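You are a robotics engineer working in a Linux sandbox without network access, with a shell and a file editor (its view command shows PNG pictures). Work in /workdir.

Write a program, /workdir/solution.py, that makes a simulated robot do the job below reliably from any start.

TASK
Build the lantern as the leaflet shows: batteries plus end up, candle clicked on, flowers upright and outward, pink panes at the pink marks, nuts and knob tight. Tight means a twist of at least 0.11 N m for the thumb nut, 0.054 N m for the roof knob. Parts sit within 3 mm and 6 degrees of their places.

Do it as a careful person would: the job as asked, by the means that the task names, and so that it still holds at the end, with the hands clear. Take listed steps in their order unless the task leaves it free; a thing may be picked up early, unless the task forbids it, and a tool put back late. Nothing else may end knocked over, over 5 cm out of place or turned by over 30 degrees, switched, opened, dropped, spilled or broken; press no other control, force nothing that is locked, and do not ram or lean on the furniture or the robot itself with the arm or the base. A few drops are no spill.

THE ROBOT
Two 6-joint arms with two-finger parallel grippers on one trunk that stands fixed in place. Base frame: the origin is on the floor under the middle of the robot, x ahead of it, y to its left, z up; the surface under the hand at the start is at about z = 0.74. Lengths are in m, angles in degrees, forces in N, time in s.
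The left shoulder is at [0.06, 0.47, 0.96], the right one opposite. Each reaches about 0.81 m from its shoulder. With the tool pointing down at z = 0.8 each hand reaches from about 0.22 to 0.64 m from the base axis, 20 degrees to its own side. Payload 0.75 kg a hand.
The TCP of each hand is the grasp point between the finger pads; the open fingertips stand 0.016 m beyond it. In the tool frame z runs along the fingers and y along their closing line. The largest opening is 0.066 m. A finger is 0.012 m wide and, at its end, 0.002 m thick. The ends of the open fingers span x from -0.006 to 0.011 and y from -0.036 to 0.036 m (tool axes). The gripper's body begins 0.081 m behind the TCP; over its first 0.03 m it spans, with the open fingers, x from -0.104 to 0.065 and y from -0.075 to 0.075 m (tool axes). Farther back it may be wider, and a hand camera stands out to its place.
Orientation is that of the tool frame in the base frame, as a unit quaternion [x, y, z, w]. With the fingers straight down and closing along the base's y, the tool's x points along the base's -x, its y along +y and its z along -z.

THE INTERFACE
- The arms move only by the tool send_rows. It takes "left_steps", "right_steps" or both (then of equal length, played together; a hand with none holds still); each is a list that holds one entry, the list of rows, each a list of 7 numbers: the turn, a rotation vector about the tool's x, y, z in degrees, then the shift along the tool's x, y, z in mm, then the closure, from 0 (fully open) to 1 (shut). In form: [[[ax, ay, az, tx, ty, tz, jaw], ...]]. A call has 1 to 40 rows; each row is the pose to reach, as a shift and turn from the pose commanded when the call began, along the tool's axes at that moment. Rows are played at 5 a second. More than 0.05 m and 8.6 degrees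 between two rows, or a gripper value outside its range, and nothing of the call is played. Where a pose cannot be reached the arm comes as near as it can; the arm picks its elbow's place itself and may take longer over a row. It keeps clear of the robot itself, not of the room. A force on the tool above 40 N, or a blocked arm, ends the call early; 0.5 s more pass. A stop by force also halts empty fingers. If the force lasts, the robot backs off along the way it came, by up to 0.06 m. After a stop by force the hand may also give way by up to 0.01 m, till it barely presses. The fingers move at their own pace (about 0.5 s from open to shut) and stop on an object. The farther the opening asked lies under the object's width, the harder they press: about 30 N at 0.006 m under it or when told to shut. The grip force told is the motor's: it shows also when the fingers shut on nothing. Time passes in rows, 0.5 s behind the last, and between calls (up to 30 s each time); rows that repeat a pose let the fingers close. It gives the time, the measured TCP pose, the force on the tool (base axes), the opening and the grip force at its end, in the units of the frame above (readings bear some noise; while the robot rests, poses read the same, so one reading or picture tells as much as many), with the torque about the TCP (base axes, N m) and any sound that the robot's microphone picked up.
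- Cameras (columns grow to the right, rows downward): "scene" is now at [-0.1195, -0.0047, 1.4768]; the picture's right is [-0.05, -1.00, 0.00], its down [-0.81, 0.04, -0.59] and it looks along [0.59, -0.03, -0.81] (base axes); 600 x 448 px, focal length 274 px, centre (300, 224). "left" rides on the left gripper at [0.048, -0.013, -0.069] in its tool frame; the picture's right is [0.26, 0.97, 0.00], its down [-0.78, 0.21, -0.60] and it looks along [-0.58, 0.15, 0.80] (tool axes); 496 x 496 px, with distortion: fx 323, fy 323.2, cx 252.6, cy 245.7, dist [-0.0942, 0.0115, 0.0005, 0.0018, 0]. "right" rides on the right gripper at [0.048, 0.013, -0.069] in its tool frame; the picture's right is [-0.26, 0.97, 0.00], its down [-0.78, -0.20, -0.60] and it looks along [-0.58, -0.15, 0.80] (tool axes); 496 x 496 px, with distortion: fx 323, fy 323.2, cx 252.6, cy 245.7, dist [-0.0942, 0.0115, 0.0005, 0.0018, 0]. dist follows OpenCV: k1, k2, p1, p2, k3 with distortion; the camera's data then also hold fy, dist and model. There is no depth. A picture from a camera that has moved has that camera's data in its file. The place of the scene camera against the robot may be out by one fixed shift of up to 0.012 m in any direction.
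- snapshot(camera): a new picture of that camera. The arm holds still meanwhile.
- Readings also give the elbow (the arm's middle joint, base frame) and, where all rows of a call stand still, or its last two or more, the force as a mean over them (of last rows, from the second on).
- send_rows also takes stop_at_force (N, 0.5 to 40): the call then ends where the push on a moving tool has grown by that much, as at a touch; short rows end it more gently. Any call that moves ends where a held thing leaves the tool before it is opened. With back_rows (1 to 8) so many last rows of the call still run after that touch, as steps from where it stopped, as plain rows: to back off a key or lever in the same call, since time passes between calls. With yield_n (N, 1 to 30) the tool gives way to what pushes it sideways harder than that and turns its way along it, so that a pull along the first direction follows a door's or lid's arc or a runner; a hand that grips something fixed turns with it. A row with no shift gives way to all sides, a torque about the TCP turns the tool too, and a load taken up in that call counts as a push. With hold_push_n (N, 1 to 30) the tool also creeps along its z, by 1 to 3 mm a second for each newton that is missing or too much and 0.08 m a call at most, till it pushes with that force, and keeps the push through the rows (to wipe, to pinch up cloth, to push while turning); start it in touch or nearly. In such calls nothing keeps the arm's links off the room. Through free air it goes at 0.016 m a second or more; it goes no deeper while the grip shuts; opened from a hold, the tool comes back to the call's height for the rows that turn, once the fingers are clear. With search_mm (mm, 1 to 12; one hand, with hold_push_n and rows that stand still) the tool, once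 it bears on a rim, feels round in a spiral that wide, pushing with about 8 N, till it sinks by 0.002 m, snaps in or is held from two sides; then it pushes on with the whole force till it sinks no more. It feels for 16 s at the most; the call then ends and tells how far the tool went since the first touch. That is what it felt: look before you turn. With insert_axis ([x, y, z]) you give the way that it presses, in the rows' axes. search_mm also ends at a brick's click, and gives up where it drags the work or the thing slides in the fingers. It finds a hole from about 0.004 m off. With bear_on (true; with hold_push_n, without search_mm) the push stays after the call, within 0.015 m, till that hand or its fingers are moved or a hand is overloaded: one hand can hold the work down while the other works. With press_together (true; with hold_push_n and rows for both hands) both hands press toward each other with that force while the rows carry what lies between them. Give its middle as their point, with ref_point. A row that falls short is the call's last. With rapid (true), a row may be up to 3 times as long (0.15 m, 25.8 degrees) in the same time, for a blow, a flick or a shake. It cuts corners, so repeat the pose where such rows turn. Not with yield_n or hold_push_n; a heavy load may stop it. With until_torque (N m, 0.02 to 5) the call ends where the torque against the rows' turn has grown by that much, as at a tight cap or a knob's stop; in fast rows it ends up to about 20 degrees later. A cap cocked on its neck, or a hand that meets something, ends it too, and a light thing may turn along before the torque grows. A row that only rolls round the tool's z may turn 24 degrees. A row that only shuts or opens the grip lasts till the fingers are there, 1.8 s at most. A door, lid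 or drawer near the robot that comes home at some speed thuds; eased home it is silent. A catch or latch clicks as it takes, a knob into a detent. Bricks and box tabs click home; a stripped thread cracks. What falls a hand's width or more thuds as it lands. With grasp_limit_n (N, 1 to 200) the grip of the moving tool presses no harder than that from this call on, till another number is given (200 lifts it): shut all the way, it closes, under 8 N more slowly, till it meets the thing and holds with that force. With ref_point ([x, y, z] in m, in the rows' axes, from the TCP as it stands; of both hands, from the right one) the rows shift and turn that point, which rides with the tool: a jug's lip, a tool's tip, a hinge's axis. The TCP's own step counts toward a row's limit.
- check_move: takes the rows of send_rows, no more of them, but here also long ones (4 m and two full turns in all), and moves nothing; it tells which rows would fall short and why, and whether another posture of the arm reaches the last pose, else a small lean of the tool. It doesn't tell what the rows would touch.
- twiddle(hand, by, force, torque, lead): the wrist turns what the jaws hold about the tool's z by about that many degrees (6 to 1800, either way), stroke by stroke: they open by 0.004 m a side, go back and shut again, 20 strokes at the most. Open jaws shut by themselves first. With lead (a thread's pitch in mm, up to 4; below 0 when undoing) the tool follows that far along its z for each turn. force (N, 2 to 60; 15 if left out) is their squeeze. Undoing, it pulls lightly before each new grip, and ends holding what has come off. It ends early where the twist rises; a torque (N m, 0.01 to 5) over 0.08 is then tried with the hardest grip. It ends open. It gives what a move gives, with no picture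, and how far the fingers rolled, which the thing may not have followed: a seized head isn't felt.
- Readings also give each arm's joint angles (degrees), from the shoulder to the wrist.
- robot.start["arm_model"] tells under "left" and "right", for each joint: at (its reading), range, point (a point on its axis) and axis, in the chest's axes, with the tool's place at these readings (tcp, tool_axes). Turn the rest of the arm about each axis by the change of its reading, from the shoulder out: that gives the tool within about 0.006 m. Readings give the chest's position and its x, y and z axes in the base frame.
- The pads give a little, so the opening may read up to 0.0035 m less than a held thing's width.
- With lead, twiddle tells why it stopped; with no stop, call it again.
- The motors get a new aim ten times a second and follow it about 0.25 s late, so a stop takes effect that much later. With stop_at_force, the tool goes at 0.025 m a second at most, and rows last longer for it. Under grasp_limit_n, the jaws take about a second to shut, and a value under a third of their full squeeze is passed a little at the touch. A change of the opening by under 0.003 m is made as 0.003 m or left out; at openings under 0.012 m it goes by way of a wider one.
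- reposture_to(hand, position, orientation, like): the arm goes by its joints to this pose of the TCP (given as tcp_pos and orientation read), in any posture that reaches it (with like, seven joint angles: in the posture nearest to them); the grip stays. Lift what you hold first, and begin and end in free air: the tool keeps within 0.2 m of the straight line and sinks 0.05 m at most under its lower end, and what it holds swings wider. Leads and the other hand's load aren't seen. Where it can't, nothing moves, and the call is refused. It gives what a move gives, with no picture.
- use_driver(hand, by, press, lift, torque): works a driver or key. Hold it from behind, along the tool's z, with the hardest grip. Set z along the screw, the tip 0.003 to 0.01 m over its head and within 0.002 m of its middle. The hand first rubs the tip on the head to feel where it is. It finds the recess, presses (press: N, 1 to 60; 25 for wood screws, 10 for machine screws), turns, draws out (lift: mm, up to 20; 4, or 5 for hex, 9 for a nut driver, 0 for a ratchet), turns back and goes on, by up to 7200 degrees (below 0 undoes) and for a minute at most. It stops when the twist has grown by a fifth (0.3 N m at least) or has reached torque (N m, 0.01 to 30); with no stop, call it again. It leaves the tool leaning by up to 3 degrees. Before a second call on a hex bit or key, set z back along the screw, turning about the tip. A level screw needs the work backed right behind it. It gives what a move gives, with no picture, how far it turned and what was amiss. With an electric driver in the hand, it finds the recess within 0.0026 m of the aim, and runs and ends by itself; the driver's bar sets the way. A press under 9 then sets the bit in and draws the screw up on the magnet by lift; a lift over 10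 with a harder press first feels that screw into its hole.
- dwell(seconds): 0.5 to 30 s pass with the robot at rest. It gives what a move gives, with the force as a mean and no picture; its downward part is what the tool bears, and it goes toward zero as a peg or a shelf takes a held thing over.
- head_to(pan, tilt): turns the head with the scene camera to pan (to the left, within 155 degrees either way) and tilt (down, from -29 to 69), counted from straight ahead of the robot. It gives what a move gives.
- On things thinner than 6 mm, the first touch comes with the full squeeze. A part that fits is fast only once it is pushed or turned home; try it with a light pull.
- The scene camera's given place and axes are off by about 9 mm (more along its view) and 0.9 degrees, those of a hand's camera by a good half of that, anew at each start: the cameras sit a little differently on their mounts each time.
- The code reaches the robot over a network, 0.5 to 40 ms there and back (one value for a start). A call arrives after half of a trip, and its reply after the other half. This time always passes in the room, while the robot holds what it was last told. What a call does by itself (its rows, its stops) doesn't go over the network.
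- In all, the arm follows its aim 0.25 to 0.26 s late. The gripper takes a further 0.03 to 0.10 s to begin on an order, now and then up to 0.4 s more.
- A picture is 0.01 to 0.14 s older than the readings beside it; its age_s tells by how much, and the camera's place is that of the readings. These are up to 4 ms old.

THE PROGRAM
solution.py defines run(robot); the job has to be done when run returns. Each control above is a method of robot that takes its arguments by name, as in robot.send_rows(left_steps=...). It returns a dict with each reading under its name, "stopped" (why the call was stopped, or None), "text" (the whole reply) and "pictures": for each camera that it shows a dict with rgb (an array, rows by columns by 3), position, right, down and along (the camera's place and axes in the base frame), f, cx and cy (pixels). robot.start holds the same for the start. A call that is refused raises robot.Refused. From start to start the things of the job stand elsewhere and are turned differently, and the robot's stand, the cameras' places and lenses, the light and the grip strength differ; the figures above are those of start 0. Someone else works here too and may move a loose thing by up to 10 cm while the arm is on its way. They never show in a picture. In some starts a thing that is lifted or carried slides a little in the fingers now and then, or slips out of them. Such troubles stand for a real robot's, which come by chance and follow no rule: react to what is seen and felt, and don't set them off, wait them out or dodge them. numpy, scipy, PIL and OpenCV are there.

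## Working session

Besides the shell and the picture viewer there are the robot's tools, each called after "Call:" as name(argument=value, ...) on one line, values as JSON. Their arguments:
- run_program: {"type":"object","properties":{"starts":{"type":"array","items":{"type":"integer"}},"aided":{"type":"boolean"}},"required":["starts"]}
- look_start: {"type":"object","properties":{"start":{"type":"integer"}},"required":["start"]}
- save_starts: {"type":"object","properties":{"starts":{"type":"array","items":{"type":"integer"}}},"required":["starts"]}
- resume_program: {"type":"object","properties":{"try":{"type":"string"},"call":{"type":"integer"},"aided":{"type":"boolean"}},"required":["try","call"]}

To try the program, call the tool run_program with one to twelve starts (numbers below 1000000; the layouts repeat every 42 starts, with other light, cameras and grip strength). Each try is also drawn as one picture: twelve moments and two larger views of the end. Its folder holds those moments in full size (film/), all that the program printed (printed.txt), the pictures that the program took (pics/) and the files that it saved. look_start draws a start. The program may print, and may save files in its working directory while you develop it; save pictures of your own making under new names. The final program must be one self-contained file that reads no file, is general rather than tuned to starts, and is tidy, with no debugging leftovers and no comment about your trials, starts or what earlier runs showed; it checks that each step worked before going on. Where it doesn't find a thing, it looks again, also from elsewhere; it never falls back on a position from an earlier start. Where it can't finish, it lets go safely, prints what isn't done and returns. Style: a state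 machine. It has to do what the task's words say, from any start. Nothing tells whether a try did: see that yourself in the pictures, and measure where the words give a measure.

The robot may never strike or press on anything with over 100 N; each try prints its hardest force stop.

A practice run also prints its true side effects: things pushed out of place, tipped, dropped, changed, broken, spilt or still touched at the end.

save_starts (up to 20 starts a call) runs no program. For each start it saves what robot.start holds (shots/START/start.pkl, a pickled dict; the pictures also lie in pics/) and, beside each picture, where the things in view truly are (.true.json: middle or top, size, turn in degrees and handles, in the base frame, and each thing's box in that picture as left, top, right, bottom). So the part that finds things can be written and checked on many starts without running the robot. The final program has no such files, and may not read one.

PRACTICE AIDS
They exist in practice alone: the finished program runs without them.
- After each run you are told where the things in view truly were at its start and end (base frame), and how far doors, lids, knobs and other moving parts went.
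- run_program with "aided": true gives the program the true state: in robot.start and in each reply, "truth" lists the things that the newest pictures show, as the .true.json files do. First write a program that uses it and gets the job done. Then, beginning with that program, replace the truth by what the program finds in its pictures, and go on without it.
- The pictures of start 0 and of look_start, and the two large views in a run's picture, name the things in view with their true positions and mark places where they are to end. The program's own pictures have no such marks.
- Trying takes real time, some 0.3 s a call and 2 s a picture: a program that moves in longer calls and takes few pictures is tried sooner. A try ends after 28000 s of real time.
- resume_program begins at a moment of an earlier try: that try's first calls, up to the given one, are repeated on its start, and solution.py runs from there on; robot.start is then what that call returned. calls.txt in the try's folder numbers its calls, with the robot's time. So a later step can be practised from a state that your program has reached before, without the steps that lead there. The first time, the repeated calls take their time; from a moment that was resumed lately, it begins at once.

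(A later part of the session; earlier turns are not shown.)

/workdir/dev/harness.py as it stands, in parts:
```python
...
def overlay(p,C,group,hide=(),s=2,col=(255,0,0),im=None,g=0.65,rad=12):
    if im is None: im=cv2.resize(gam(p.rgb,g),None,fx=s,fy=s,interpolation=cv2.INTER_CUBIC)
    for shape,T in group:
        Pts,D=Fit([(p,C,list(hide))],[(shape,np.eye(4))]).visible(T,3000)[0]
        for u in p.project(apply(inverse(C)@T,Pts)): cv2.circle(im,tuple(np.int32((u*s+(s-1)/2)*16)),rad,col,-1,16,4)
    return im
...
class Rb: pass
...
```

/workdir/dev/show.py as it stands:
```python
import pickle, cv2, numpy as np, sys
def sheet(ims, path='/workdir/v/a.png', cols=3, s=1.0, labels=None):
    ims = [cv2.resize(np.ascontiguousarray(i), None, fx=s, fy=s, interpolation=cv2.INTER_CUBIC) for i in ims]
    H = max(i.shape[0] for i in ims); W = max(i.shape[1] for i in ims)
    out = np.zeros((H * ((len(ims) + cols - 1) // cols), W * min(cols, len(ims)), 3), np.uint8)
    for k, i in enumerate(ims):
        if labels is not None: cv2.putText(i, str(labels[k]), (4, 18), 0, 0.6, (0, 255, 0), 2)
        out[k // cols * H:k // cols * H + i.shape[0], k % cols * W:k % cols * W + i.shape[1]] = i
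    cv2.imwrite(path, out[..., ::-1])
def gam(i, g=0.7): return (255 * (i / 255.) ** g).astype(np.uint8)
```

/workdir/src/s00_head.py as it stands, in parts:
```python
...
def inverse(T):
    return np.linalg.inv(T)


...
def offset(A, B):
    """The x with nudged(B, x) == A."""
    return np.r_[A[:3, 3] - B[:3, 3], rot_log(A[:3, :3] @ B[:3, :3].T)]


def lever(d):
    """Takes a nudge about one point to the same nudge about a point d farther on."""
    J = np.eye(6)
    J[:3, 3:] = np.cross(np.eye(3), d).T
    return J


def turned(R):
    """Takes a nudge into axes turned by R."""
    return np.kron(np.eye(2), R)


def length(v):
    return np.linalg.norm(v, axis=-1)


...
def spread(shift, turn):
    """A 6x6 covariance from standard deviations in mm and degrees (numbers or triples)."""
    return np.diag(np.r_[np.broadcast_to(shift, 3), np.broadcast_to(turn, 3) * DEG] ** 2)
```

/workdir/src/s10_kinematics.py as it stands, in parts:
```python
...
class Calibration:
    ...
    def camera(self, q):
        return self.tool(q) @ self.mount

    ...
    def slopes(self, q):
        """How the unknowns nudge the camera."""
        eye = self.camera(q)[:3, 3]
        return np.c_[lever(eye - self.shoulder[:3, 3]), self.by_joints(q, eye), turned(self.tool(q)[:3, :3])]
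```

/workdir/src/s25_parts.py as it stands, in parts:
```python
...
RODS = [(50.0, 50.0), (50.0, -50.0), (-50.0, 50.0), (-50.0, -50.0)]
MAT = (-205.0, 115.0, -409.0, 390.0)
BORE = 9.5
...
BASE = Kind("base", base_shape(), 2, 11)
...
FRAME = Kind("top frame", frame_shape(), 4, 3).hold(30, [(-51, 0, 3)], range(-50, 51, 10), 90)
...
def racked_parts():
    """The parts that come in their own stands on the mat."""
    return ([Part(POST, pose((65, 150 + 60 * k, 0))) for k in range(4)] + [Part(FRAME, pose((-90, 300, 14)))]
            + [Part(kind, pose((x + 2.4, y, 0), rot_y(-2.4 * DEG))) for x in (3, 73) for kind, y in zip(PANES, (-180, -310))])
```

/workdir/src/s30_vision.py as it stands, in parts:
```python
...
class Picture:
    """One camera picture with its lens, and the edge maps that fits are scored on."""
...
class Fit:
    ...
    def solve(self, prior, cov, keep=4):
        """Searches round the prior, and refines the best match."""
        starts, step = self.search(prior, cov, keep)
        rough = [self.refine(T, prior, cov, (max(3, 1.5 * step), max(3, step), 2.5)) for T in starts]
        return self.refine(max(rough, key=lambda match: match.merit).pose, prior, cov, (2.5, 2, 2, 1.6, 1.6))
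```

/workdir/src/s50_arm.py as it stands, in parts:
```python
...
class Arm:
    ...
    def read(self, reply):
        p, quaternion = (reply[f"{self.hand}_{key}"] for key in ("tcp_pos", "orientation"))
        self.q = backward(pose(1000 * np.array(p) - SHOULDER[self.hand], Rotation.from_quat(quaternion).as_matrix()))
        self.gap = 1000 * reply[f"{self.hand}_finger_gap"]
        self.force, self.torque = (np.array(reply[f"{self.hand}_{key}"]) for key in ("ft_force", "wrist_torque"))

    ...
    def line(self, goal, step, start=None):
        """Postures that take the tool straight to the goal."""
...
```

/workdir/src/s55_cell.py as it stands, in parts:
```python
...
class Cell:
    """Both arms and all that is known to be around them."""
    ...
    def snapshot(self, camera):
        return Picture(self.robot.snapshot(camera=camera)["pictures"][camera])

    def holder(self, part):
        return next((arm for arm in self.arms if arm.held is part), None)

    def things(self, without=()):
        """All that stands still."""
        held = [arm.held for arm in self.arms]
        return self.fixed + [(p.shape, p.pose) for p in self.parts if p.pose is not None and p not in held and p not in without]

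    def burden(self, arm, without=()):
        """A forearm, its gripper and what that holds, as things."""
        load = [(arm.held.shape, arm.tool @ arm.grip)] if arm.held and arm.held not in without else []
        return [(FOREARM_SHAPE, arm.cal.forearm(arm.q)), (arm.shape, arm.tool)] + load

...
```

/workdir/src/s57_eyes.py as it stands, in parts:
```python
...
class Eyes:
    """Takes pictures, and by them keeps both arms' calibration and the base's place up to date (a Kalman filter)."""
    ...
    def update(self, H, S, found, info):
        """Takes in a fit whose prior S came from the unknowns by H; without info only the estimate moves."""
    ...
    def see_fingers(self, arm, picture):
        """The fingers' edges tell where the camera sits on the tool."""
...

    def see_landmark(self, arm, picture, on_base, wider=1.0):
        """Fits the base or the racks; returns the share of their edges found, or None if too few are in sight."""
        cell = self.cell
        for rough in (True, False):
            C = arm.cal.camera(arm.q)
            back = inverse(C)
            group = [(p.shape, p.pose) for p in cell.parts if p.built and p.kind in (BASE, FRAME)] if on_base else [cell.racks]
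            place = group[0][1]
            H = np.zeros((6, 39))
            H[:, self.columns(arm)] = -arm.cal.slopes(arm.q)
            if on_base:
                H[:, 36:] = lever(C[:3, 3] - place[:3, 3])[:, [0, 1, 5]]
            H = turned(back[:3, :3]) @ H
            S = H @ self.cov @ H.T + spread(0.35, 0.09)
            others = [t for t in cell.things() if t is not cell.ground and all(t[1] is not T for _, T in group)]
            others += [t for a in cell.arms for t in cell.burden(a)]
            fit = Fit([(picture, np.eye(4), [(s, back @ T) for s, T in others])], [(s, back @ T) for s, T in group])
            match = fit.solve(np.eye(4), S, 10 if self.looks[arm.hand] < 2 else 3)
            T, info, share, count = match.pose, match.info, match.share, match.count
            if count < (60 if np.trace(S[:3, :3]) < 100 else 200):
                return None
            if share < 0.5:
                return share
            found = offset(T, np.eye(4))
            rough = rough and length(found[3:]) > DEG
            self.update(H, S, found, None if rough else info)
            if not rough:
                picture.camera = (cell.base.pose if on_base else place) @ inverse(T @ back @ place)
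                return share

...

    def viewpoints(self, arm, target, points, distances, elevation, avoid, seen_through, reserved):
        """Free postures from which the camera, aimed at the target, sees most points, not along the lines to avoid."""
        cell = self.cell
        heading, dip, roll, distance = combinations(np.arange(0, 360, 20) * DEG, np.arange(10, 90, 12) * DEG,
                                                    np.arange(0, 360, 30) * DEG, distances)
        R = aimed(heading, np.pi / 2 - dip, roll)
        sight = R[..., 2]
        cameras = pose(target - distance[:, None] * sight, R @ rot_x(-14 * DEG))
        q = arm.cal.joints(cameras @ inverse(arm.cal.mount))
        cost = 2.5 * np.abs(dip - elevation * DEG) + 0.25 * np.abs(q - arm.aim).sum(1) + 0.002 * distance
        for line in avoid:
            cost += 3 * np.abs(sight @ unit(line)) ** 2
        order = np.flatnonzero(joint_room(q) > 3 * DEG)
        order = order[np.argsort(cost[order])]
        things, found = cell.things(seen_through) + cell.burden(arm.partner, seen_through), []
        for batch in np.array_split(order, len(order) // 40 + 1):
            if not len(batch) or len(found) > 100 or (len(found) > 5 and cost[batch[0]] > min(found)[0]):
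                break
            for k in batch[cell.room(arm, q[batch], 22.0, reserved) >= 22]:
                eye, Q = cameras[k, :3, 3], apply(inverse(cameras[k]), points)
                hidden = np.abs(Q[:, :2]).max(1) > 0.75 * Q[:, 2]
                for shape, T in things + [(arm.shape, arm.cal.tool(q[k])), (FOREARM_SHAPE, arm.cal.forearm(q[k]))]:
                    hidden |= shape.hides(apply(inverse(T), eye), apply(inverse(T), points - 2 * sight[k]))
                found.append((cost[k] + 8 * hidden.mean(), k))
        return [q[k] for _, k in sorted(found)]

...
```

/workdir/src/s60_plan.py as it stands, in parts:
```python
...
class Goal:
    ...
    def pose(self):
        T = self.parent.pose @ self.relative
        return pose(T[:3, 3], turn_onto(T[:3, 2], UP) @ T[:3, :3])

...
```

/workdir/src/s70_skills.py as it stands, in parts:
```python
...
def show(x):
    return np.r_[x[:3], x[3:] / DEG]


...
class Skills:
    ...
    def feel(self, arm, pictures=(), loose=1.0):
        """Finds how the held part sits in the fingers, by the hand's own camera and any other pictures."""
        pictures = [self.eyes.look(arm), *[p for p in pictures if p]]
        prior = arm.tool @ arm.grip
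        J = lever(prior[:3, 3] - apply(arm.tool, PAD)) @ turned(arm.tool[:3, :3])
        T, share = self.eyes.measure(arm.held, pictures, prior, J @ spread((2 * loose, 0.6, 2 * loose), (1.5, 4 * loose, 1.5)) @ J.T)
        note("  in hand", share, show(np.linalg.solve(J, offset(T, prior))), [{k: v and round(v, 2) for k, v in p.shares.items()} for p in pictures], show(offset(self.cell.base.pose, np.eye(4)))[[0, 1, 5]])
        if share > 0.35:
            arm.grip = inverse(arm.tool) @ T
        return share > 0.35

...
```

Call:
run_program(starts=[0,1,2,3,7,11,16,22,27,33,38,41], aided=true)

```text
start 0: the program ran to its end; ended at 50 s after 43 calls; force stops 0; side effects: none; picture: runs/036_start0/film.png
truly, at the start (base frame, m): battery holder middle [0.648, -0.26, 0.763], turned 127.0 degrees; corner post middle [0.545, 0.15, 0.811], turned -90.0 degrees; corner post middle [0.545, 0.21, 0.811], turned -90.0 degrees; corner post middle [0.545, 0.27, 0.811], turned -90.0 degrees; corner post middle [0.545, 0.33, 0.811], turned -90.0 degrees; pink flower pane middle [0.553, -0.18, 0.807], turned -90.0 degrees; blue flower pane middle [0.553, -0.31, 0.807], turned -90.0 degrees; pink flower pane middle [0.483, -0.18, 0.807], turned -90.0 degrees; blue flower pane middle [0.483, -0.31, 0.807], turned -90.0 degrees; top frame middle [0.39, 0.3, 0.768], turned -90.0 degrees; lantern roof middle [0.385, 0.155, 0.778], turned -90.0 degrees; candle middle [0.394, -0.304, 0.778], turned -74.0 degrees; thumb nut middle [0.281, -0.051, 0.757], turned -53.0 degrees; thumb nut middle [0.277, -0.149, 0.757], turned -68.0 degrees; thumb nut middle [0.249, -0.205, 0.746], turned 11.0 degrees; thumb nut middle [0.31, -0.314, 0.757], turned 146.0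 degrees
truly, at the end (base frame, m): battery holder middle [0.648, -0.26, 0.763], turned 127.0 degrees; battery middle [0.523, -0.157, 0.776], turned 93.0 degrees; battery middle [0.626, 0.162, 0.747], turned -90.0 degrees; corner post middle [0.545, 0.15, 0.811], turned -90.0 degrees; corner post middle [0.545, 0.21, 0.811], turned -90.0 degrees; corner post middle [0.545, 0.27, 0.811], turned -90.0 degrees; corner post middle [0.545, 0.33, 0.811], turned -90.0 degrees; pink flower pane middle [0.553, -0.18, 0.807], turned -90.0 degrees; blue flower pane middle [0.553, -0.31, 0.807], turned -90.0 degrees; pink flower pane middle [0.483, -0.18, 0.807], turned -90.0 degrees; blue flower pane middle [0.483, -0.31, 0.807], turned -90.0 degrees; top frame middle [0.39, 0.3, 0.768], turned -90.0 degrees; lantern roof middle [0.385, 0.155, 0.778], turned -90.0 degrees; candle middle [0.394, -0.304, 0.778], turned -74.0 degrees; thumb nut middle [0.281, -0.051, 0.757], turned -53.0 degrees; thumb nut middle [0.277, -0.149, 0.757], turned -68.0 degrees
62/76 72/66 64/68 66/66 66/63 -/67 -/67 66/71 71/76 70/73 69/59 -/45 -/39 72/60

start 1: the program ran to its end; ended at 56 s after 43 calls; force stops 0; side effects: none; picture: runs/036_start1/film.png
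truly, at the start (base frame, m): battery holder middle [0.258, -0.101, 0.765], turned -89.0 degrees; battery middle [0.291, -0.039, 0.776], turned 176.0 degrees; corner post middle [0.545, 0.15, 0.811], turned -90.0 degrees; corner post middle [0.545, 0.21, 0.811], turned -90.0 degrees; corner post middle [0.545, 0.27, 0.811], turned -90.0 degrees; corner post middle [0.545, 0.33, 0.811], turned -90.0 degrees; pink flower pane middle [0.553, -0.18, 0.807], turned -90.0 degrees; blue flower pane middle [0.553, -0.31, 0.807], turned -90.0 degrees; pink flower pane middle [0.483, -0.18, 0.807], turned -90.0 degrees; blue flower pane middle [0.483, -0.31, 0.807], turned -90.0 degrees; top frame middle [0.39, 0.3, 0.768], turned -90.0 degrees; lantern roof middle [0.313, 0.142, 0.778], turned -176.0 degrees; candle middle [0.428, -0.239, 0.778], turned -64.0 degrees; thumb nut middle [0.386, -0.107, 0.757], turned -4.0 degrees; thumb nut middle [0.339, -0.163, 0.757], turned 40.0 degrees; thumb nut middle [0.294, -0.258, 0.757], turned 10.0 degrees
truly, at the end (base frame, m): battery holder middle [0.258, -0.101, 0.765], turned -89.0 degrees; battery middle [0.291, -0.039, 0.776], turned 176.0 degrees; battery middle [0.523, -0.209, 0.776], turned 62.0 degrees; corner post middle [0.545, 0.15, 0.811], turned -90.0 degrees; corner post middle [0.545, 0.21, 0.811], turned -90.0 degrees; corner post middle [0.545, 0.27, 0.811], turned -90.0 degrees; corner post middle [0.545, 0.33, 0.811], turned -90.0 degrees; pink flower pane middle [0.553, -0.18, 0.807], turned -90.0 degrees; blue flower pane middle [0.553, -0.31, 0.807], turned -90.0 degrees; pink flower pane middle [0.483, -0.18, 0.807], turned -90.0 degrees; blue flower pane middle [0.483, -0.31, 0.807], turned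 -90.0 degrees; top frame middle [0.39, 0.3, 0.768], turned -90.0 degrees; lantern roof middle [0.313, 0.142, 0.778], turned -176.0 degrees; candle middle [0.428, -0.239, 0.778], turned -64.0 degrees; thumb nut middle [0.386, -0.107, 0.757], turned -4.0 degrees; thumb nut middle [0.339, -0.163, 0.757], turned 40.0 degrees
67/75 43/- 64/69 64/57 63/58 -/55 -/68 67/67 67/85 68/68 61/57 -/47 -/40 65/48

start 2: the program ran to its end; ended at 54 s after 43 calls; force stops 0; side effects: none; picture: runs/036_start2/film.png
truly, at the start (base frame, m): battery holder middle [0.301, -0.343, 0.774], turned 4.0 degrees; battery middle [0.247, -0.266, 0.747], turned 92.0 degrees; battery middle [0.584, 0.186, 0.776], turned -161.0 degrees; corner post middle [0.545, 0.15, 0.811], turned -90.0 degrees; corner post middle [0.545, 0.21, 0.811], turned -90.0 degrees; corner post middle [0.545, 0.27, 0.811], turned -90.0 degrees; corner post middle [0.545, 0.33, 0.811], turned -90.0 degrees; pink flower pane middle [0.553, -0.18, 0.807], turned -90.0 degrees; blue flower pane middle [0.553, -0.31, 0.807], turned -90.0 degrees; pink flower pane middle [0.483, -0.18, 0.807], turned -90.0 degrees; blue flower pane middle [0.483, -0.31, 0.807], turned -90.0 degrees; top frame middle [0.39, 0.3, 0.768], turned -90.0 degrees; lantern roof middle [0.325, 0.148, 0.778], turned -79.0 degrees; candle middle [0.425, -0.294, 0.778], turned -49.0 degrees; thumb nut middle [0.25, -0.136, 0.746], turned 110.0 degrees; thumb nut middle [0.265, -0.198, 0.749], turned -122.0 degrees
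truly, at the end (base frame, m): battery holder middle [0.301, -0.343, 0.774], turned 4.0 degrees; battery middle [0.247, -0.266, 0.747], turned 92.0 degrees; battery middle [0.584, 0.186, 0.776], turned -161.0 degrees; corner post middle [0.545, 0.15, 0.811], turned -90.0 degrees; corner post middle [0.545, 0.21, 0.811], turned -90.0 degrees; corner post middle [0.545, 0.27, 0.811], turned -90.0 degrees; corner post middle [0.545, 0.33, 0.811], turned -90.0 degrees; pink flower pane middle [0.553, -0.18, 0.807], turned -90.0 degrees; blue flower pane middle [0.553, -0.31, 0.807], turned -90.0 degrees; pink flower pane middle [0.483, -0.18, 0.807], turned -90.0 degrees; blue flower pane middle [0.483, -0.31, 0.807], turned -90.0 degrees; top frame middle [0.39, 0.3, 0.768], turned -90.0 degrees; lantern roof middle [0.325, 0.148, 0.778], turned -79.0 degrees; candle middle [0.425, -0.294, 0.778], turned -49.0 degrees; thumb nut middle [0.25, -0.136, 0.746], turned 110.0 degrees; thumb nut middle [0.265, -0.198, 0.749], turned -122.0 degrees
66/71 61/60 68/71 69/70 63/58 -/49 -/71 73/67 67/72 67/71 63/60 -/41 -/35 68/46

start 3: the program ran to its end; ended at 52 s after 43 calls; force stops 0; side effects: none; picture: runs/036_start3/film.png
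truly, at the start (base frame, m): battery holder middle [0.441, -0.179, 0.774], turned 87.0 degrees; battery middle [0.409, -0.347, 0.776], turned 77.0 degrees; battery middle [0.377, -0.21, 0.776], turned 122.0 degrees; corner post middle [0.595, 0.1, 0.811], turned -90.0 degrees; corner post middle [0.595, 0.16, 0.811], turned -90.0 degrees; corner post middle [0.595, 0.22, 0.811], turned -90.0 degrees; corner post middle [0.595, 0.28, 0.811], turned -90.0 degrees; pink flower pane middle [0.603, -0.23, 0.807], turned -90.0 degrees; blue flower pane middle [0.603, -0.36, 0.807], turned -90.0 degrees; pink flower pane middle [0.533, -0.23, 0.807], turned -90.0 degrees; blue flower pane middle [0.533, -0.36, 0.807], turned -90.0 degrees; top frame middle [0.44, 0.25, 0.768], turned -90.0 degrees; lantern roof middle [0.369, 0.05, 0.778], turned 96.0 degrees; candle middle [0.455, -0.295, 0.793], turned 90.0 degrees; thumb nut middle [0.315, -0.178, 0.752], turned 92.0 degrees; thumb nut middle [0.301, -0.272, 0.746], turned -128.0 degrees
truly, at the end (base frame, m): battery holder middle [0.441, -0.179, 0.774], turned 87.0 degrees; battery middle [0.409, -0.347, 0.776], turned 77.0 degrees; battery middle [0.377, -0.21, 0.776], turned 122.0 degrees; corner post middle [0.595, 0.1, 0.811], turned -90.0 degrees; corner post middle [0.595, 0.16, 0.811], turned -90.0 degrees; corner post middle [0.595, 0.22, 0.811], turned -90.0 degrees; corner post middle [0.595, 0.28, 0.811], turned -90.0 degrees; pink flower pane middle [0.603, -0.23, 0.807], turned -90.0 degrees; blue flower pane middle [0.603, -0.36, 0.807], turned -90.0 degrees; pink flower pane middle [0.533, -0.23, 0.807], turned -90.0 degrees; blue flower pane middle [0.533, -0.36, 0.807], turned -90.0 degrees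; top frame middle [0.44, 0.25, 0.768], turned -90.0 degrees; lantern roof middle [0.369, 0.05, 0.778], turned 96.0 degrees; candle middle [0.455, -0.295, 0.793], turned 90.0 degrees; thumb nut middle [0.315, -0.178, 0.752], turned 92.0 degrees; thumb nut middle [0.301, -0.272, 0.746], turned -128.0 degrees
70/77 -/72 71/71 74/70 70/61 -/58 -/- 78/69 71/78 72/73 68/64 -/47 -/- 75/52

start 7: the program ran to its end; ended at 52 s after 43 calls; force stops 0; side effects: none; picture: runs/036_start7/film.png
truly, at the start (base frame, m): battery holder middle [0.422, -0.167, 0.774], turned 137.0 degrees; battery middle [0.498, 0.195, 0.776], turned 55.0 degrees; battery middle [0.263, -0.291, 0.765], turned -14.0 degrees; corner post middle [0.545, 0.15, 0.811], turned -90.0 degrees; corner post middle [0.545, 0.21, 0.811], turned -90.0 degrees; corner post middle [0.545, 0.27, 0.811], turned -90.0 degrees; corner post middle [0.545, 0.33, 0.811], turned -90.0 degrees; pink flower pane middle [0.553, -0.18, 0.807], turned -90.0 degrees; blue flower pane middle [0.553, -0.31, 0.807], turned -90.0 degrees; pink flower pane middle [0.483, -0.18, 0.807], turned -90.0 degrees; blue flower pane middle [0.483, -0.31, 0.807], turned -90.0 degrees; top frame middle [0.39, 0.3, 0.768], turned -90.0 degrees; lantern roof middle [0.385, 0.155, 0.778], turned -90.0 degrees; candle middle [0.405, -0.245, 0.793], turned 90.0 degrees; thumb nut middle [0.251, -0.113, 0.746], turned 43.0 degrees; thumb nut middle [0.28, -0.204, 0.757], turned 27.0 degrees
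truly, at the end (base frame, m): battery holder middle [0.422, -0.167, 0.774], turned 137.0 degrees; battery middle [0.498, 0.195, 0.776], turned 55.0 degrees; battery middle [0.263, -0.291, 0.765], turned -14.0 degrees; corner post middle [0.545, 0.15, 0.811], turned -90.0 degrees; corner post middle [0.545, 0.21, 0.811], turned -90.0 degrees; corner post middle [0.545, 0.27, 0.811], turned -90.0 degrees; corner post middle [0.545, 0.33, 0.811], turned -90.0 degrees; pink flower pane middle [0.553, -0.18, 0.807], turned -90.0 degrees; blue flower pane middle [0.553, -0.31, 0.807], turned -90.0 degrees; pink flower pane middle [0.483, -0.18, 0.807], turned -90.0 degrees; blue flower pane middle [0.483, -0.31, 0.807], turned -90.0 degrees; top frame middle [0.39, 0.3, 0.768], turned -90.0 degrees; lantern roof middle [0.385, 0.155, 0.778], turned -90.0 degrees; candle middle [0.405, -0.245, 0.793], turned 90.0 degrees; thumb nut middle [0.251, -0.113, 0.746], turned 43.0 degrees; thumb nut middle [0.28, -0.204, 0.757], turned 27.0 degrees
71/77 73/18 70/74 72/73 65/71 -/57 -/- 75/69 72/78 72/75 72/61 -/37 -/45 75/54

start 11: the program ran to its end; ended at 55 s after 43 calls; force stops 0; side effects: none; picture: runs/036_start11/film.png
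truly, at the start (base frame, m): battery holder middle [0.277, -0.125, 0.774], turned -179.0 degrees; battery middle [0.239, -0.022, 0.765], turned -2.0 degrees; battery middle [0.292, 0.185, 0.776], turned -116.0 degrees; corner post middle [0.545, 0.15, 0.811], turned -90.0 degrees; corner post middle [0.545, 0.21, 0.811], turned -90.0 degrees; corner post middle [0.545, 0.27, 0.811], turned -90.0 degrees; corner post middle [0.545, 0.33, 0.811], turned -90.0 degrees; pink flower pane middle [0.553, -0.18, 0.807], turned -90.0 degrees; blue flower pane middle [0.553, -0.31, 0.807], turned -90.0 degrees; pink flower pane middle [0.483, -0.18, 0.807], turned -90.0 degrees; blue flower pane middle [0.483, -0.31, 0.807], turned -90.0 degrees; top frame middle [0.39, 0.3, 0.768], turned -90.0 degrees; lantern roof middle [0.385, 0.155, 0.778], turned -90.0 degrees; candle middle [0.405, -0.245, 0.793], turned 90.0 degrees; thumb nut middle [0.349, -0.111, 0.757], turned -55.0 degrees; thumb nut middle [0.289, -0.199, 0.757], turned 86.0 degrees
truly, at the end (base frame, m): battery holder middle [0.277, -0.125, 0.774], turned -179.0 degrees; battery middle [0.239, -0.022, 0.765], turned -2.0 degrees; battery middle [0.292, 0.185, 0.776], turned -116.0 degrees; corner post middle [0.545, 0.15, 0.811], turned -90.0 degrees; corner post middle [0.545, 0.21, 0.811], turned -90.0 degrees; corner post middle [0.545, 0.27, 0.811], turned -90.0 degrees; corner post middle [0.545, 0.33, 0.811], turned -90.0 degrees; pink flower pane middle [0.553, -0.18, 0.807], turned -90.0 degrees; blue flower pane middle [0.553, -0.31, 0.807], turned -90.0 degrees; pink flower pane middle [0.483, -0.18, 0.807], turned -90.0 degrees; blue flower pane middle [0.483, -0.31, 0.807], turned -90.0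 degrees; top frame middle [0.39, 0.3, 0.768], turned -90.0 degrees; lantern roof middle [0.385, 0.155, 0.778], turned -90.0 degrees; candle middle [0.405, -0.245, 0.793], turned 90.0 degrees; thumb nut middle [0.349, -0.111, 0.757], turned -55.0 degrees; thumb nut middle [0.289, -0.199, 0.757], turned 86.0 degrees
61/74 -/- 65/70 67/67 59/60 -/52 -/67 71/73 70/66 69/68 63/56 -/37 61/35 69/50

start 16: the program ran to its end; ended at 53 s after 43 calls; force stops 0; side effects: none; picture: runs/036_start16/film.png
truly, at the start (base frame, m): battery holder middle [0.374, -0.128, 0.774], turned -166.0 degrees; battery middle [0.267, -0.128, 0.765], turned 142.0 degrees; battery middle [0.26, -0.092, 0.765], turned 71.0 degrees; corner post middle [0.545, 0.15, 0.811], turned -90.0 degrees; corner post middle [0.545, 0.21, 0.811], turned -90.0 degrees; corner post middle [0.545, 0.27, 0.811], turned -90.0 degrees; corner post middle [0.545, 0.33, 0.811], turned -90.0 degrees; pink flower pane middle [0.553, -0.18, 0.807], turned -90.0 degrees; blue flower pane middle [0.553, -0.31, 0.807], turned -90.0 degrees; pink flower pane middle [0.483, -0.18, 0.807], turned -90.0 degrees; blue flower pane middle [0.483, -0.31, 0.807], turned -90.0 degrees; top frame middle [0.39, 0.3, 0.768], turned -90.0 degrees; lantern roof middle [0.46, 0.148, 0.778], turned -16.0 degrees; candle middle [0.405, -0.245, 0.793], turned 90.0 degrees; thumb nut middle [0.261, 0.076, 0.746], turned 102.0 degrees; thumb nut middle [0.347, -0.193, 0.757], turned 160.0 degrees
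truly, at the end (base frame, m): battery holder middle [0.374, -0.128, 0.774], turned -166.0 degrees; battery middle [0.267, -0.128, 0.765], turned 142.0 degrees; battery middle [0.26, -0.092, 0.765], turned 71.0 degrees; corner post middle [0.545, 0.15, 0.811], turned -90.0 degrees; corner post middle [0.545, 0.21, 0.811], turned -90.0 degrees; corner post middle [0.545, 0.27, 0.811], turned -90.0 degrees; corner post middle [0.545, 0.33, 0.811], turned -90.0 degrees; pink flower pane middle [0.553, -0.18, 0.807], turned -90.0 degrees; blue flower pane middle [0.553, -0.31, 0.807], turned -90.0 degrees; pink flower pane middle [0.483, -0.18, 0.807], turned -90.0 degrees; blue flower pane middle [0.483, -0.31, 0.807], turned -90.0 degrees; top frame middle [0.39, 0.3, 0.768], turned -90.0 degrees; lantern roof middle [0.46, 0.148, 0.778], turned -16.0 degrees; candle middle [0.405, -0.245, 0.793], turned 90.0 degrees; thumb nut middle [0.261, 0.076, 0.746], turned 102.0 degrees; thumb nut middle [0.347, -0.193, 0.757], turned 160.0 degrees
70/78 -/- 71/77 71/74 64/68 -/58 -/- 76/72 72/83 76/78 74/60 -/47 -/41 75/52

start 22: the program ran to its end; ended at 55 s after 43 calls; force stops 0; side effects: none; picture: runs/036_start22/film.png
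truly, at the start (base frame, m): battery holder middle [0.405, -0.15, 0.774], turned -90.0 degrees; battery middle [0.304, -0.149, 0.776], turned 156.0 degrees; battery middle [0.308, 0.085, 0.776], turned 73.0 degrees; corner post middle [0.545, 0.15, 0.811], turned -90.0 degrees; corner post middle [0.545, 0.21, 0.811], turned -90.0 degrees; corner post middle [0.545, 0.27, 0.811], turned -90.0 degrees; corner post middle [0.545, 0.33, 0.811], turned -90.0 degrees; pink flower pane middle [0.553, -0.18, 0.807], turned -90.0 degrees; blue flower pane middle [0.553, -0.31, 0.807], turned -90.0 degrees; pink flower pane middle [0.483, -0.18, 0.807], turned -90.0 degrees; blue flower pane middle [0.483, -0.31, 0.807], turned -90.0 degrees; top frame middle [0.39, 0.3, 0.768], turned -90.0 degrees; lantern roof middle [0.407, 0.148, 0.778], turned 86.0 degrees; candle middle [0.401, -0.249, 0.778], turned -81.0 degrees; thumb nut middle [0.349, -0.085, 0.757], turned -34.0 degrees; thumb nut middle [0.284, -0.186, 0.757], turned 21.0 degrees
truly, at the end (base frame, m): battery holder middle [0.405, -0.15, 0.774], turned -90.0 degrees; battery middle [0.304, -0.149, 0.776], turned 156.0 degrees; battery middle [0.308, 0.085, 0.776], turned 73.0 degrees; corner post middle [0.545, 0.15, 0.811], turned -90.0 degrees; corner post middle [0.545, 0.21, 0.811], turned -90.0 degrees; corner post middle [0.545, 0.27, 0.811], turned -90.0 degrees; corner post middle [0.545, 0.33, 0.811], turned -90.0 degrees; pink flower pane middle [0.553, -0.18, 0.807], turned -90.0 degrees; blue flower pane middle [0.553, -0.31, 0.807], turned -90.0 degrees; pink flower pane middle [0.483, -0.18, 0.807], turned -90.0 degrees; blue flower pane middle [0.483, -0.31, 0.807], turned -90.0 degrees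; top frame middle [0.39, 0.3, 0.768], turned -90.0 degrees; lantern roof middle [0.407, 0.148, 0.778], turned 86.0 degrees; candle middle [0.401, -0.249, 0.778], turned -81.0 degrees; thumb nut middle [0.349, -0.085, 0.757], turned -34.0 degrees; thumb nut middle [0.284, -0.186, 0.757], turned 21.0 degrees
41/71 75/67 54/57 61/65 55/65 -/56 -/60 60/68 70/76 70/75 65/63 -/41 -/37 72/50

start 27: the program ran to its end; ended at 52 s after 43 calls; force stops 0; side effects: none; picture: runs/036_start27/film.png
truly, at the start (base frame, m): battery holder middle [0.253, -0.098, 0.765], turned -76.0 degrees; battery middle [0.283, 0.198, 0.776], turned -81.0 degrees; battery middle [0.265, -0.2, 0.765], turned -172.0 degrees; corner post middle [0.545, 0.1, 0.811], turned -90.0 degrees; corner post middle [0.545, 0.16, 0.811], turned -90.0 degrees; corner post middle [0.545, 0.22, 0.811], turned -90.0 degrees; corner post middle [0.545, 0.28, 0.811], turned -90.0 degrees; pink flower pane middle [0.553, -0.23, 0.807], turned -90.0 degrees; blue flower pane middle [0.553, -0.36, 0.807], turned -90.0 degrees; pink flower pane middle [0.483, -0.23, 0.807], turned -90.0 degrees; blue flower pane middle [0.483, -0.36, 0.807], turned -90.0 degrees; top frame middle [0.39, 0.25, 0.768], turned -90.0 degrees; lantern roof middle [0.436, 0.11, 0.778], turned -176.0 degrees; candle middle [0.403, -0.279, 0.778], turned 163.0 degrees; thumb nut middle [0.353, -0.168, 0.757], turned 62.0 degrees; thumb nut middle [0.276, -0.272, 0.757], turned 49.0 degrees
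truly, at the end (base frame, m): battery holder middle [0.253, -0.098, 0.765], turned -76.0 degrees; battery middle [0.283, 0.198, 0.776], turned -81.0 degrees; battery middle [0.265, -0.2, 0.765], turned -172.0 degrees; corner post middle [0.545, 0.1, 0.811], turned -90.0 degrees; corner post middle [0.545, 0.16, 0.811], turned -90.0 degrees; corner post middle [0.545, 0.22, 0.811], turned -90.0 degrees; corner post middle [0.545, 0.28, 0.811], turned -90.0 degrees; pink flower pane middle [0.553, -0.23, 0.807], turned -90.0 degrees; blue flower pane middle [0.553, -0.36, 0.807], turned -90.0 degrees; pink flower pane middle [0.483, -0.23, 0.807], turned -90.0 degrees; blue flower pane middle [0.483, -0.36, 0.807], turned -90.0 degrees; top frame middle [0.39, 0.25, 0.768], turned -90.0 degrees; lantern roof middle [0.436, 0.11, 0.778], turned -176.0 degrees; candle middle [0.403, -0.279, 0.778], turned 163.0 degrees; thumb nut middle [0.353, -0.168, 0.757], turned 62.0 degrees; thumb nut middle [0.276, -0.272, 0.757], turned 49.0 degrees
52/51 44/- 16/31 10/20 14/27 -/53 -/20 13/14 72/75 71/74 67/61 -/39 -/46 72/54

start 33: the program ran to its end; ended at 53 s after 43 calls; force stops 0; side effects: none; picture: runs/036_start33/film.png
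truly, at the start (base frame, m): battery holder middle [0.648, -0.383, 0.763], turned -59.0 degrees; battery middle [0.255, 0.074, 0.765], turned -44.0 degrees; battery middle [0.623, -0.13, 0.747], turned 90.0 degrees; corner post middle [0.545, 0.1, 0.811], turned -90.0 degrees; corner post middle [0.545, 0.16, 0.811], turned -90.0 degrees; corner post middle [0.545, 0.22, 0.811], turned -90.0 degrees; corner post middle [0.545, 0.28, 0.811], turned -90.0 degrees; pink flower pane middle [0.553, -0.23, 0.807], turned -90.0 degrees; blue flower pane middle [0.553, -0.36, 0.807], turned -90.0 degrees; pink flower pane middle [0.483, -0.23, 0.807], turned -90.0 degrees; blue flower pane middle [0.483, -0.36, 0.807], turned -90.0 degrees; top frame middle [0.39, 0.25, 0.768], turned -90.0 degrees; lantern roof middle [0.454, 0.11, 0.778], turned 177.0 degrees; candle middle [0.426, -0.314, 0.778], turned -75.0 degrees; thumb nut middle [0.332, -0.135, 0.757], turned -66.0 degrees; thumb nut middle [0.266, -0.248, 0.749], turned -81.0 degrees
truly, at the end (base frame, m): battery holder middle [0.648, -0.383, 0.763], turned -59.0 degrees; battery middle [0.255, 0.074, 0.765], turned -44.0 degrees; battery middle [0.623, -0.13, 0.747], turned 90.0 degrees; corner post middle [0.545, 0.1, 0.811], turned -90.0 degrees; corner post middle [0.545, 0.16, 0.811], turned -90.0 degrees; corner post middle [0.545, 0.22, 0.811], turned -90.0 degrees; corner post middle [0.545, 0.28, 0.811], turned -90.0 degrees; pink flower pane middle [0.553, -0.23, 0.807], turned -90.0 degrees; blue flower pane middle [0.553, -0.36, 0.807], turned -90.0 degrees; pink flower pane middle [0.483, -0.23, 0.807], turned -90.0 degrees; blue flower pane middle [0.483, -0.36, 0.807], turned -90.0 degrees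; top frame middle [0.39, 0.25, 0.768], turned -90.0 degrees; lantern roof middle [0.454, 0.11, 0.778], turned 177.0 degrees; candle middle [0.426, -0.314, 0.778], turned -75.0 degrees; thumb nut middle [0.332, -0.135, 0.757], turned -66.0 degrees; thumb nut middle [0.266, -0.248, 0.749], turned -81.0 degrees
77/76 -/- 73/76 75/74 67/72 -/60 -/65 78/71 74/80 77/81 65/61 -/48 -/40 75/53

start 38: the program ran to its end; ended at 53 s after 43 calls; force stops 0; side effects: none; picture: runs/036_start38/film.png
truly, at the start (base frame, m): battery holder middle [0.365, -0.078, 0.774], turned 68.0 degrees; battery middle [0.658, 0.075, 0.765], turned 148.0 degrees; battery middle [0.505, 0.141, 0.776], turned -148.0 degrees; corner post middle [0.595, 0.15, 0.811], turned -90.0 degrees; corner post middle [0.595, 0.21, 0.811], turned -90.0 degrees; corner post middle [0.595, 0.27, 0.811], turned -90.0 degrees; corner post middle [0.595, 0.33, 0.811], turned -90.0 degrees; pink flower pane middle [0.603, -0.18, 0.807], turned -90.0 degrees; blue flower pane middle [0.603, -0.31, 0.807], turned -90.0 degrees; pink flower pane middle [0.533, -0.18, 0.807], turned -90.0 degrees; blue flower pane middle [0.533, -0.31, 0.807], turned -90.0 degrees; top frame middle [0.44, 0.3, 0.768], turned -90.0 degrees; lantern roof middle [0.354, 0.157, 0.778], turned 116.0 degrees; candle middle [0.455, -0.245, 0.793], turned 90.0 degrees; thumb nut middle [0.311, -0.141, 0.746], turned -100.0 degrees; thumb nut middle [0.402, -0.199, 0.757], turned -175.0 degrees
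truly, at the end (base frame, m): battery holder middle [0.365, -0.078, 0.774], turned 68.0 degrees; battery middle [0.658, 0.075, 0.765], turned 148.0 degrees; battery middle [0.505, 0.141, 0.776], turned -148.0 degrees; corner post middle [0.595, 0.15, 0.811], turned -90.0 degrees; corner post middle [0.595, 0.21, 0.811], turned -90.0 degrees; corner post middle [0.595, 0.27, 0.811], turned -90.0 degrees; corner post middle [0.595, 0.33, 0.811], turned -90.0 degrees; pink flower pane middle [0.603, -0.18, 0.807], turned -90.0 degrees; blue flower pane middle [0.603, -0.31, 0.807], turned -90.0 degrees; pink flower pane middle [0.533, -0.18, 0.807], turned -90.0 degrees; blue flower pane middle [0.533, -0.31, 0.807], turned -90.0 degrees; top frame middle [0.44, 0.3, 0.768], turned -90.0 degrees; lantern roof middle [0.354, 0.157, 0.778], turned 116.0 degrees; candle middle [0.455, -0.245, 0.793], turned 90.0 degrees; thumb nut middle [0.311, -0.141, 0.746], turned -100.0 degrees; thumb nut middle [0.402, -0.199, 0.757], turned -175.0 degrees
73/57 -/- 39/55 38/65 54/46 -/61 -/68 28/67 75/71 74/63 66/60 -/48 -/42 74/52

start 41: the program ran to its end; ended at 50 s after 43 calls; force stops 0; side effects: none; picture: runs/036_start41/film.png
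truly, at the start (base frame, m): battery holder middle [0.527, -0.465, 0.768], turned -83.0 degrees; battery middle [0.55, 0.25, 0.776], turned -138.0 degrees; battery middle [0.658, 0.088, 0.765], turned 91.0 degrees; corner post middle [0.595, 0.1, 0.811], turned -90.0 degrees; corner post middle [0.595, 0.16, 0.811], turned -90.0 degrees; corner post middle [0.595, 0.22, 0.811], turned -90.0 degrees; corner post middle [0.595, 0.28, 0.811], turned -90.0 degrees; pink flower pane middle [0.603, -0.23, 0.807], turned -90.0 degrees; blue flower pane middle [0.603, -0.36, 0.807], turned -90.0 degrees; pink flower pane middle [0.533, -0.23, 0.807], turned -90.0 degrees; blue flower pane middle [0.533, -0.36, 0.807], turned -90.0 degrees; top frame middle [0.44, 0.25, 0.768], turned -90.0 degrees; lantern roof middle [0.472, 0.101, 0.778], turned 105.0 degrees; candle middle [0.413, -0.295, 0.778], turned -167.0 degrees; thumb nut middle [0.411, -0.131, 0.757], turned -5.0 degrees; thumb nut middle [0.317, -0.258, 0.751], turned 67.0 degrees
truly, at the end (base frame, m): battery holder middle [0.527, -0.465, 0.768], turned -83.0 degrees; battery middle [0.55, 0.25, 0.776], turned -138.0 degrees; battery middle [0.658, 0.088, 0.765], turned 91.0 degrees; corner post middle [0.595, 0.1, 0.811], turned -90.0 degrees; corner post middle [0.595, 0.16, 0.811], turned -90.0 degrees; corner post middle [0.595, 0.22, 0.811], turned -90.0 degrees; corner post middle [0.595, 0.28, 0.811], turned -90.0 degrees; pink flower pane middle [0.603, -0.23, 0.807], turned -90.0 degrees; blue flower pane middle [0.603, -0.36, 0.807], turned -90.0 degrees; pink flower pane middle [0.533, -0.23, 0.807], turned -90.0 degrees; blue flower pane middle [0.533, -0.36, 0.807], turned -90.0 degrees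; top frame middle [0.44, 0.25, 0.768], turned -90.0 degrees; lantern roof middle [0.472, 0.101, 0.778], turned 105.0 degrees; candle middle [0.413, -0.295, 0.778], turned -167.0 degrees; thumb nut middle [0.411, -0.131, 0.757], turned -5.0 degrees; thumb nut middle [0.317, -0.258, 0.751], turned 67.0 degrees
68/78 -/- 74/80 75/77 75/76 -/59 -/- 76/71 74/77 72/80 69/59 -/46 -/40 73/50
```

```bash
cd /workdir/dev; cat >> harness.py <<'E'
SURV=[0,1,2,3,7,11,16,22,27,33,38,41]
def survey(n,run='036'):
    d=pickle.load(open(f'/workdir/runs/{run}_start{n}/survey.pkl','rb')); rb=Rb(); rb.start=d['start']
    cell=Cell(rb,d['kit']); cell.parts+=racked_parts(); return d,cell,Eyes(cell)
def set_view(cell,o):
    for a,q,g in zip(cell.arms,o['q'],o['gap']): a.q,a.aim,a.gap=q,q,g
    data=dict(o['data']); data['rgb']=cv2.imdecode(data['rgb'],1)
    return cell.arms[HANDS.index(o['hand'])],Picture(data)
E
cat > t.py <<'E'
from harness import *
ims=[]
for n,ks in ((27,(0,2)),(38,(0,2)),(0,(11,12))):
    d,cell,eyes=survey(n)
    for k in ks:
        o=d['out'][k]; arm,p=set_view(cell,o)
        ims.append(overlay(p,o['camera'],[cell.racks,(BASE.shape,np.eye(4))],s=1,rad=8))
sheet(ims,cols=3)
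E
python3 t.py
```

```text
(no output)
```

View /workdir/v/a.png

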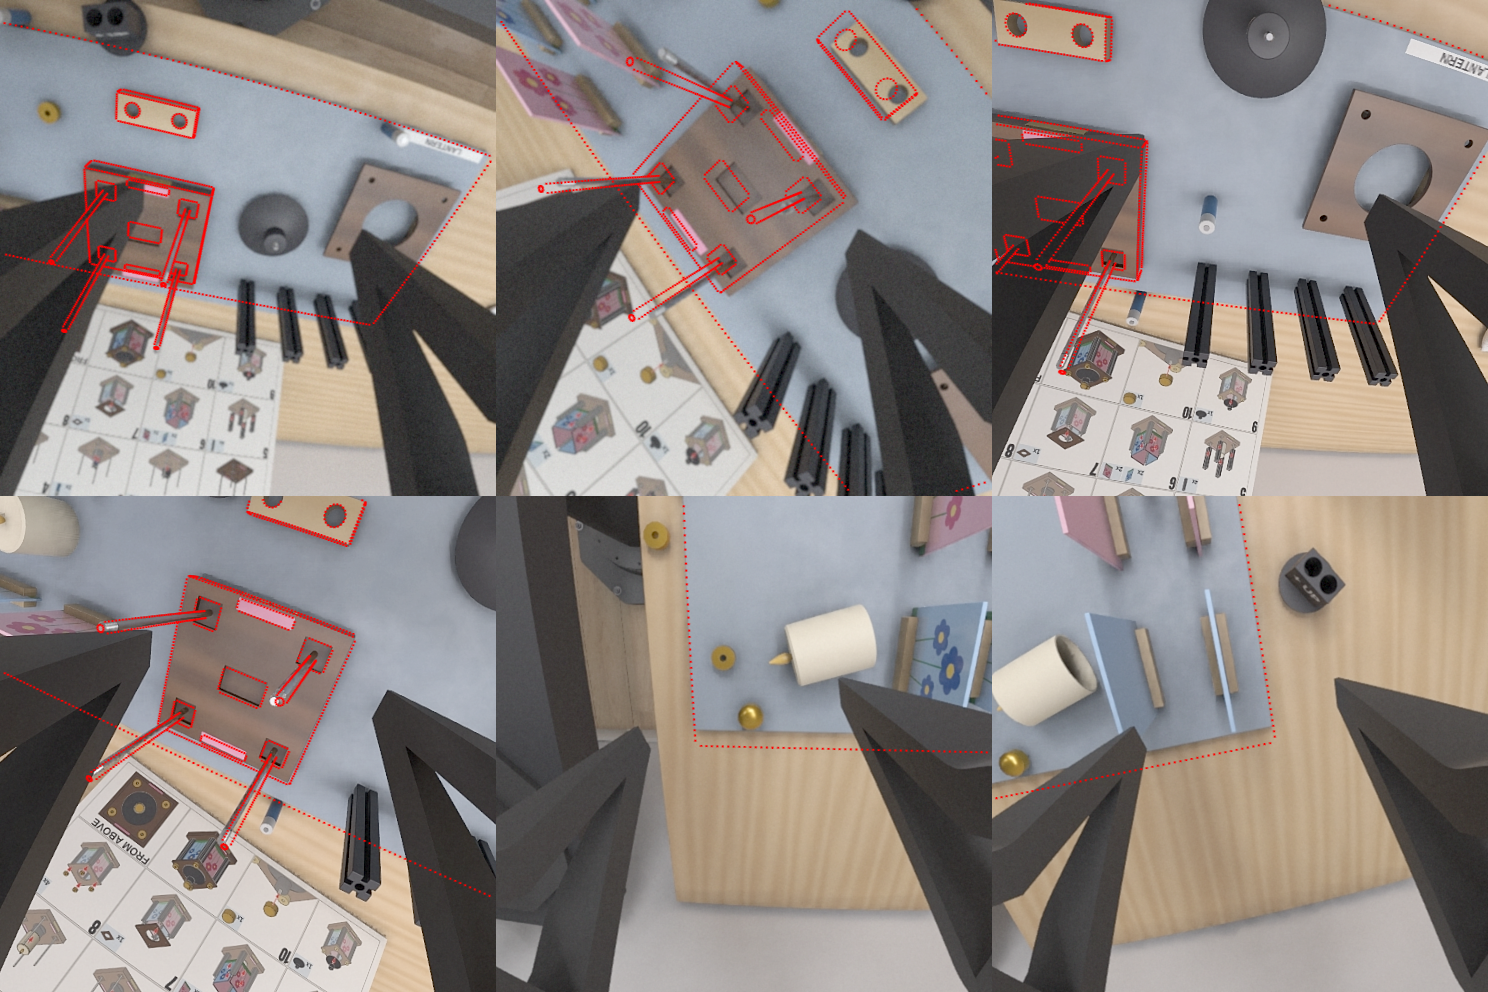

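```bash
cd /workdir; python3 - <<'E'
s=open('src/s25_parts.py').read()
s=s.replace("MAT = (-205.0, 115.0, -409.0, 390.0)","MAT = (-205.0, 115.0, -390.0, 390.0)")
open('src/s25_parts.py','w').write(s)
s=open('src/s57_eyes.py').read()
a=s.index('    def see_landmark'); b=s.index('    def viewpoints')
s=s[:a]+'''    def match_group(self, arm, picture, group, on_base, cov, noise):
        """Fits a group of things in the camera's frame; returns the match, and H and S for an update."""
        cell, C = self.cell, arm.cal.camera(arm.q)
        back = inverse(C)
        H = np.zeros((6, 39))
        H[:, self.columns(arm)] = -arm.cal.slopes(arm.q)
        if on_base:
            H[:, 36:] = lever(C[:3, 3] - cell.base.pose[:3, 3])[:, [0, 1, 5]]
        H = turned(back[:3, :3]) @ H
        S = H @ cov @ H.T + spread(0.35 * noise, 0.09 * noise)
        others = [t for t in cell.things() if t is not cell.ground and all(t[1] is not T for _, T in group)]
        others += [t for a in cell.arms for t in cell.burden(a)]
        fit = Fit([(picture, np.eye(4), [(s, back @ T) for s, T in others])], [(s, back @ T) for s, T in group])
        return fit.solve(np.eye(4), S, 12 if np.trace(S[:3, :3]) > 100 else 3), H, S

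    def see_landmark(self, arm, picture, landmark, doubt=0.0, least=0.42):
        """Fits "base", "racks" or the whole "kit", with a doubt added to that of the unknowns.

        Returns the share of edges found, or None if too few are in sight; from a share of least on, the fit is taken in.
        """
        cell, cov = self.cell, self.cov + doubt
        for rough in (True, False):
            group = {"racks": [cell.racks], "base": [(p.shape, p.pose) for p in cell.parts if p.built and p.kind in (BASE, FRAME)],
                     "kit": [cell.racks] + [(p.shape, p.pose) for p in cell.parts if p.pose is not None and not cell.holder(p)]}[landmark]
            match, H, S = self.match_group(arm, picture, group, landmark == "base", cov, 5.0 if landmark == "kit" else 1.0)
            if match.count < (60 if np.trace(S[:3, :3]) < 100 else 200):
                return None
            if match.share < least:
                return match.share
            found, seen = offset(match.pose, np.eye(4)), match.pose @ inverse(arm.cal.camera(arm.q)) @ group[0][1]
            rough = rough and length(found[3:]) > DEG
            self.cov = cov
            self.update(H, S, found, None if rough else match.info)
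            if not rough:
                picture.camera = (cell.base.pose if landmark == "base" else group[0][1]) @ inverse(seen)
                return match.share

    def look(self, arm, picture=None):
        """Takes a picture with an arm's camera and finds where it was taken from."""
        cell = self.cell
        picture = picture or cell.snapshot(arm.hand)
        if not arm.held and self.looks[arm.hand] < 5:
            self.see_fingers(arm, picture)
        columns = np.arange(39)[self.columns(arm)]
        self.cov[columns[6:12], columns[6:12]] += (0.008 * DEG) ** 2
        picture.camera = arm.cal.camera(arm.q)
        picture.hands = [t for a in cell.arms for t in cell.burden(a, cell.parts)]
        picture.shares = shares = {}
        if self.looks[arm.hand] < 3:
            shares["kit"] = self.see_landmark(arm, picture, "kit")
        if self.looks[arm.hand] or (shares["kit"] or 0) > 0.42:
            shares.update((landmark, self.see_landmark(arm, picture, landmark)) for landmark in ("racks", "base"))
        for shift in (8.0, 40.0):
            if (shares.get("base") or 1) < 0.42:
                doubt = np.diag(np.r_[np.zeros(36), shift, shift, 0.25 * shift * DEG] ** 2)
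                share = self.see_landmark(arm, picture, "base", doubt, 0.55) or 0
                shares["base"] = share if share > 0.55 else shares["base"]
        self.looks[arm.hand] += (shares.get("base") or 0) > 0.5
        return picture

'''+s[b:]
open('src/s57_eyes.py','w').write(s)
s=open('src/s70_skills.py').read()
s=s.replace("{k: v and round(v, 2) for k, v in p.shares.items()}","{k[0]: v and int(100 * v) for k, v in p.shares.items()}")
open('src/s70_skills.py','w').write(s)
E
cd dev; cat > t.py <<'E'
from harness import *
for n in SURV:
    d,cell,eyes=survey(n); line=[]; t=time.time()
    for o in d['out'][2:]:
        arm,p=set_view(cell,o); eyes.look(arm,p)
        line.append('/'.join('-' if v is None else str(int(100*v)) for v in p.shares.values()))
    print(n,' '.join(line),show(offset(cell.base.pose,np.eye(4)))[[0,1,5]],round(time.time()-t,1))
E
python3 t.py
```

```text
0 63/67/64 63/70/66 61/64/66 67/- 67/- 72/66 71/76/71 68/76/71 64/69/70 83/- 79/- 80/74 [ 0.39 -0.19  0.03] 3.2
1 65/68/66 62/69/65 61/56/64 54/- 68/- 67/68 68/84/65 63/69/67 64/68/61 87/- 83/- 72/65 [ 0.22 -0.19  0.05] 3.1
2 66/71/67 66/72/68 64/58/64 49/- 71/- 67/73 67/72/69 64/73/67 64/67/63 72/- 74/- 68/69 [0.37 0.07 0.05] 3.0
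3 36 71/75/74 63/68/69 66/59/- 77/-/- 75/76/78 72/79/72 68/74/72 65/77/69 88/- 79/- 75/75 [ 0.71 -0.31  0.02] 3.4
7 69/74/71 70/79/72 67/71/66 55/- -/- 68/75 72/78/72 69/78/71 67/73/72 82/- 81/- 78/76 [ 0.45 -0.06  0.01] 2.9
11 66/70/68 65/71/67 60/62/61 52/- 66/- 73/72 67/67/70 63/69/69 64/66/63 75/- 85/- 76/69 [0.42 0.01 0.04] 3.0
16 69/77/71 69/79/71 65/68/64 56/- -/- 71/76 73/84/70 71/80/74 68/75/73 88/- -/- 77/75 [ 0.38 -0.03  0.03] 3.0
22 61/64/62 61/74/63 61/62/62 58/- 63/- 67/66 70/76/69 66/76/70 67/72/65 81/- 85/- 77/72 [ 0.46 -0.03  0.06] 3.1
27 56/73/59 54/70/57 61/66/56 55/- 59/- 73/61 65/77/71 68/72/71 67/69/67 81/- -/- 74/72 [0.27 0.02 0.02] 3.2
33 72/78/73 72/82/75 70/72/67 60/- 64/- 71/78 72/81/72 71/82/75 68/74/65 91/- 89/- 78/75 [0.49 0.03 0.04] 2.8
38 73/77/74 74/76/77 70/60/73 52/- 70/- 74/78 64/78/73 70/74/74 68/72/66 86/- -/- 76/75 [0.43 0.07 0.04] 3.1
41 73/82/74 69/77/75 71/73/75 59/- -/- 71/76 74/77/73 69/80/71 67/72/69 89/- -/- 76/73 [ 0.25 -0.11  0.05] 3.2
```

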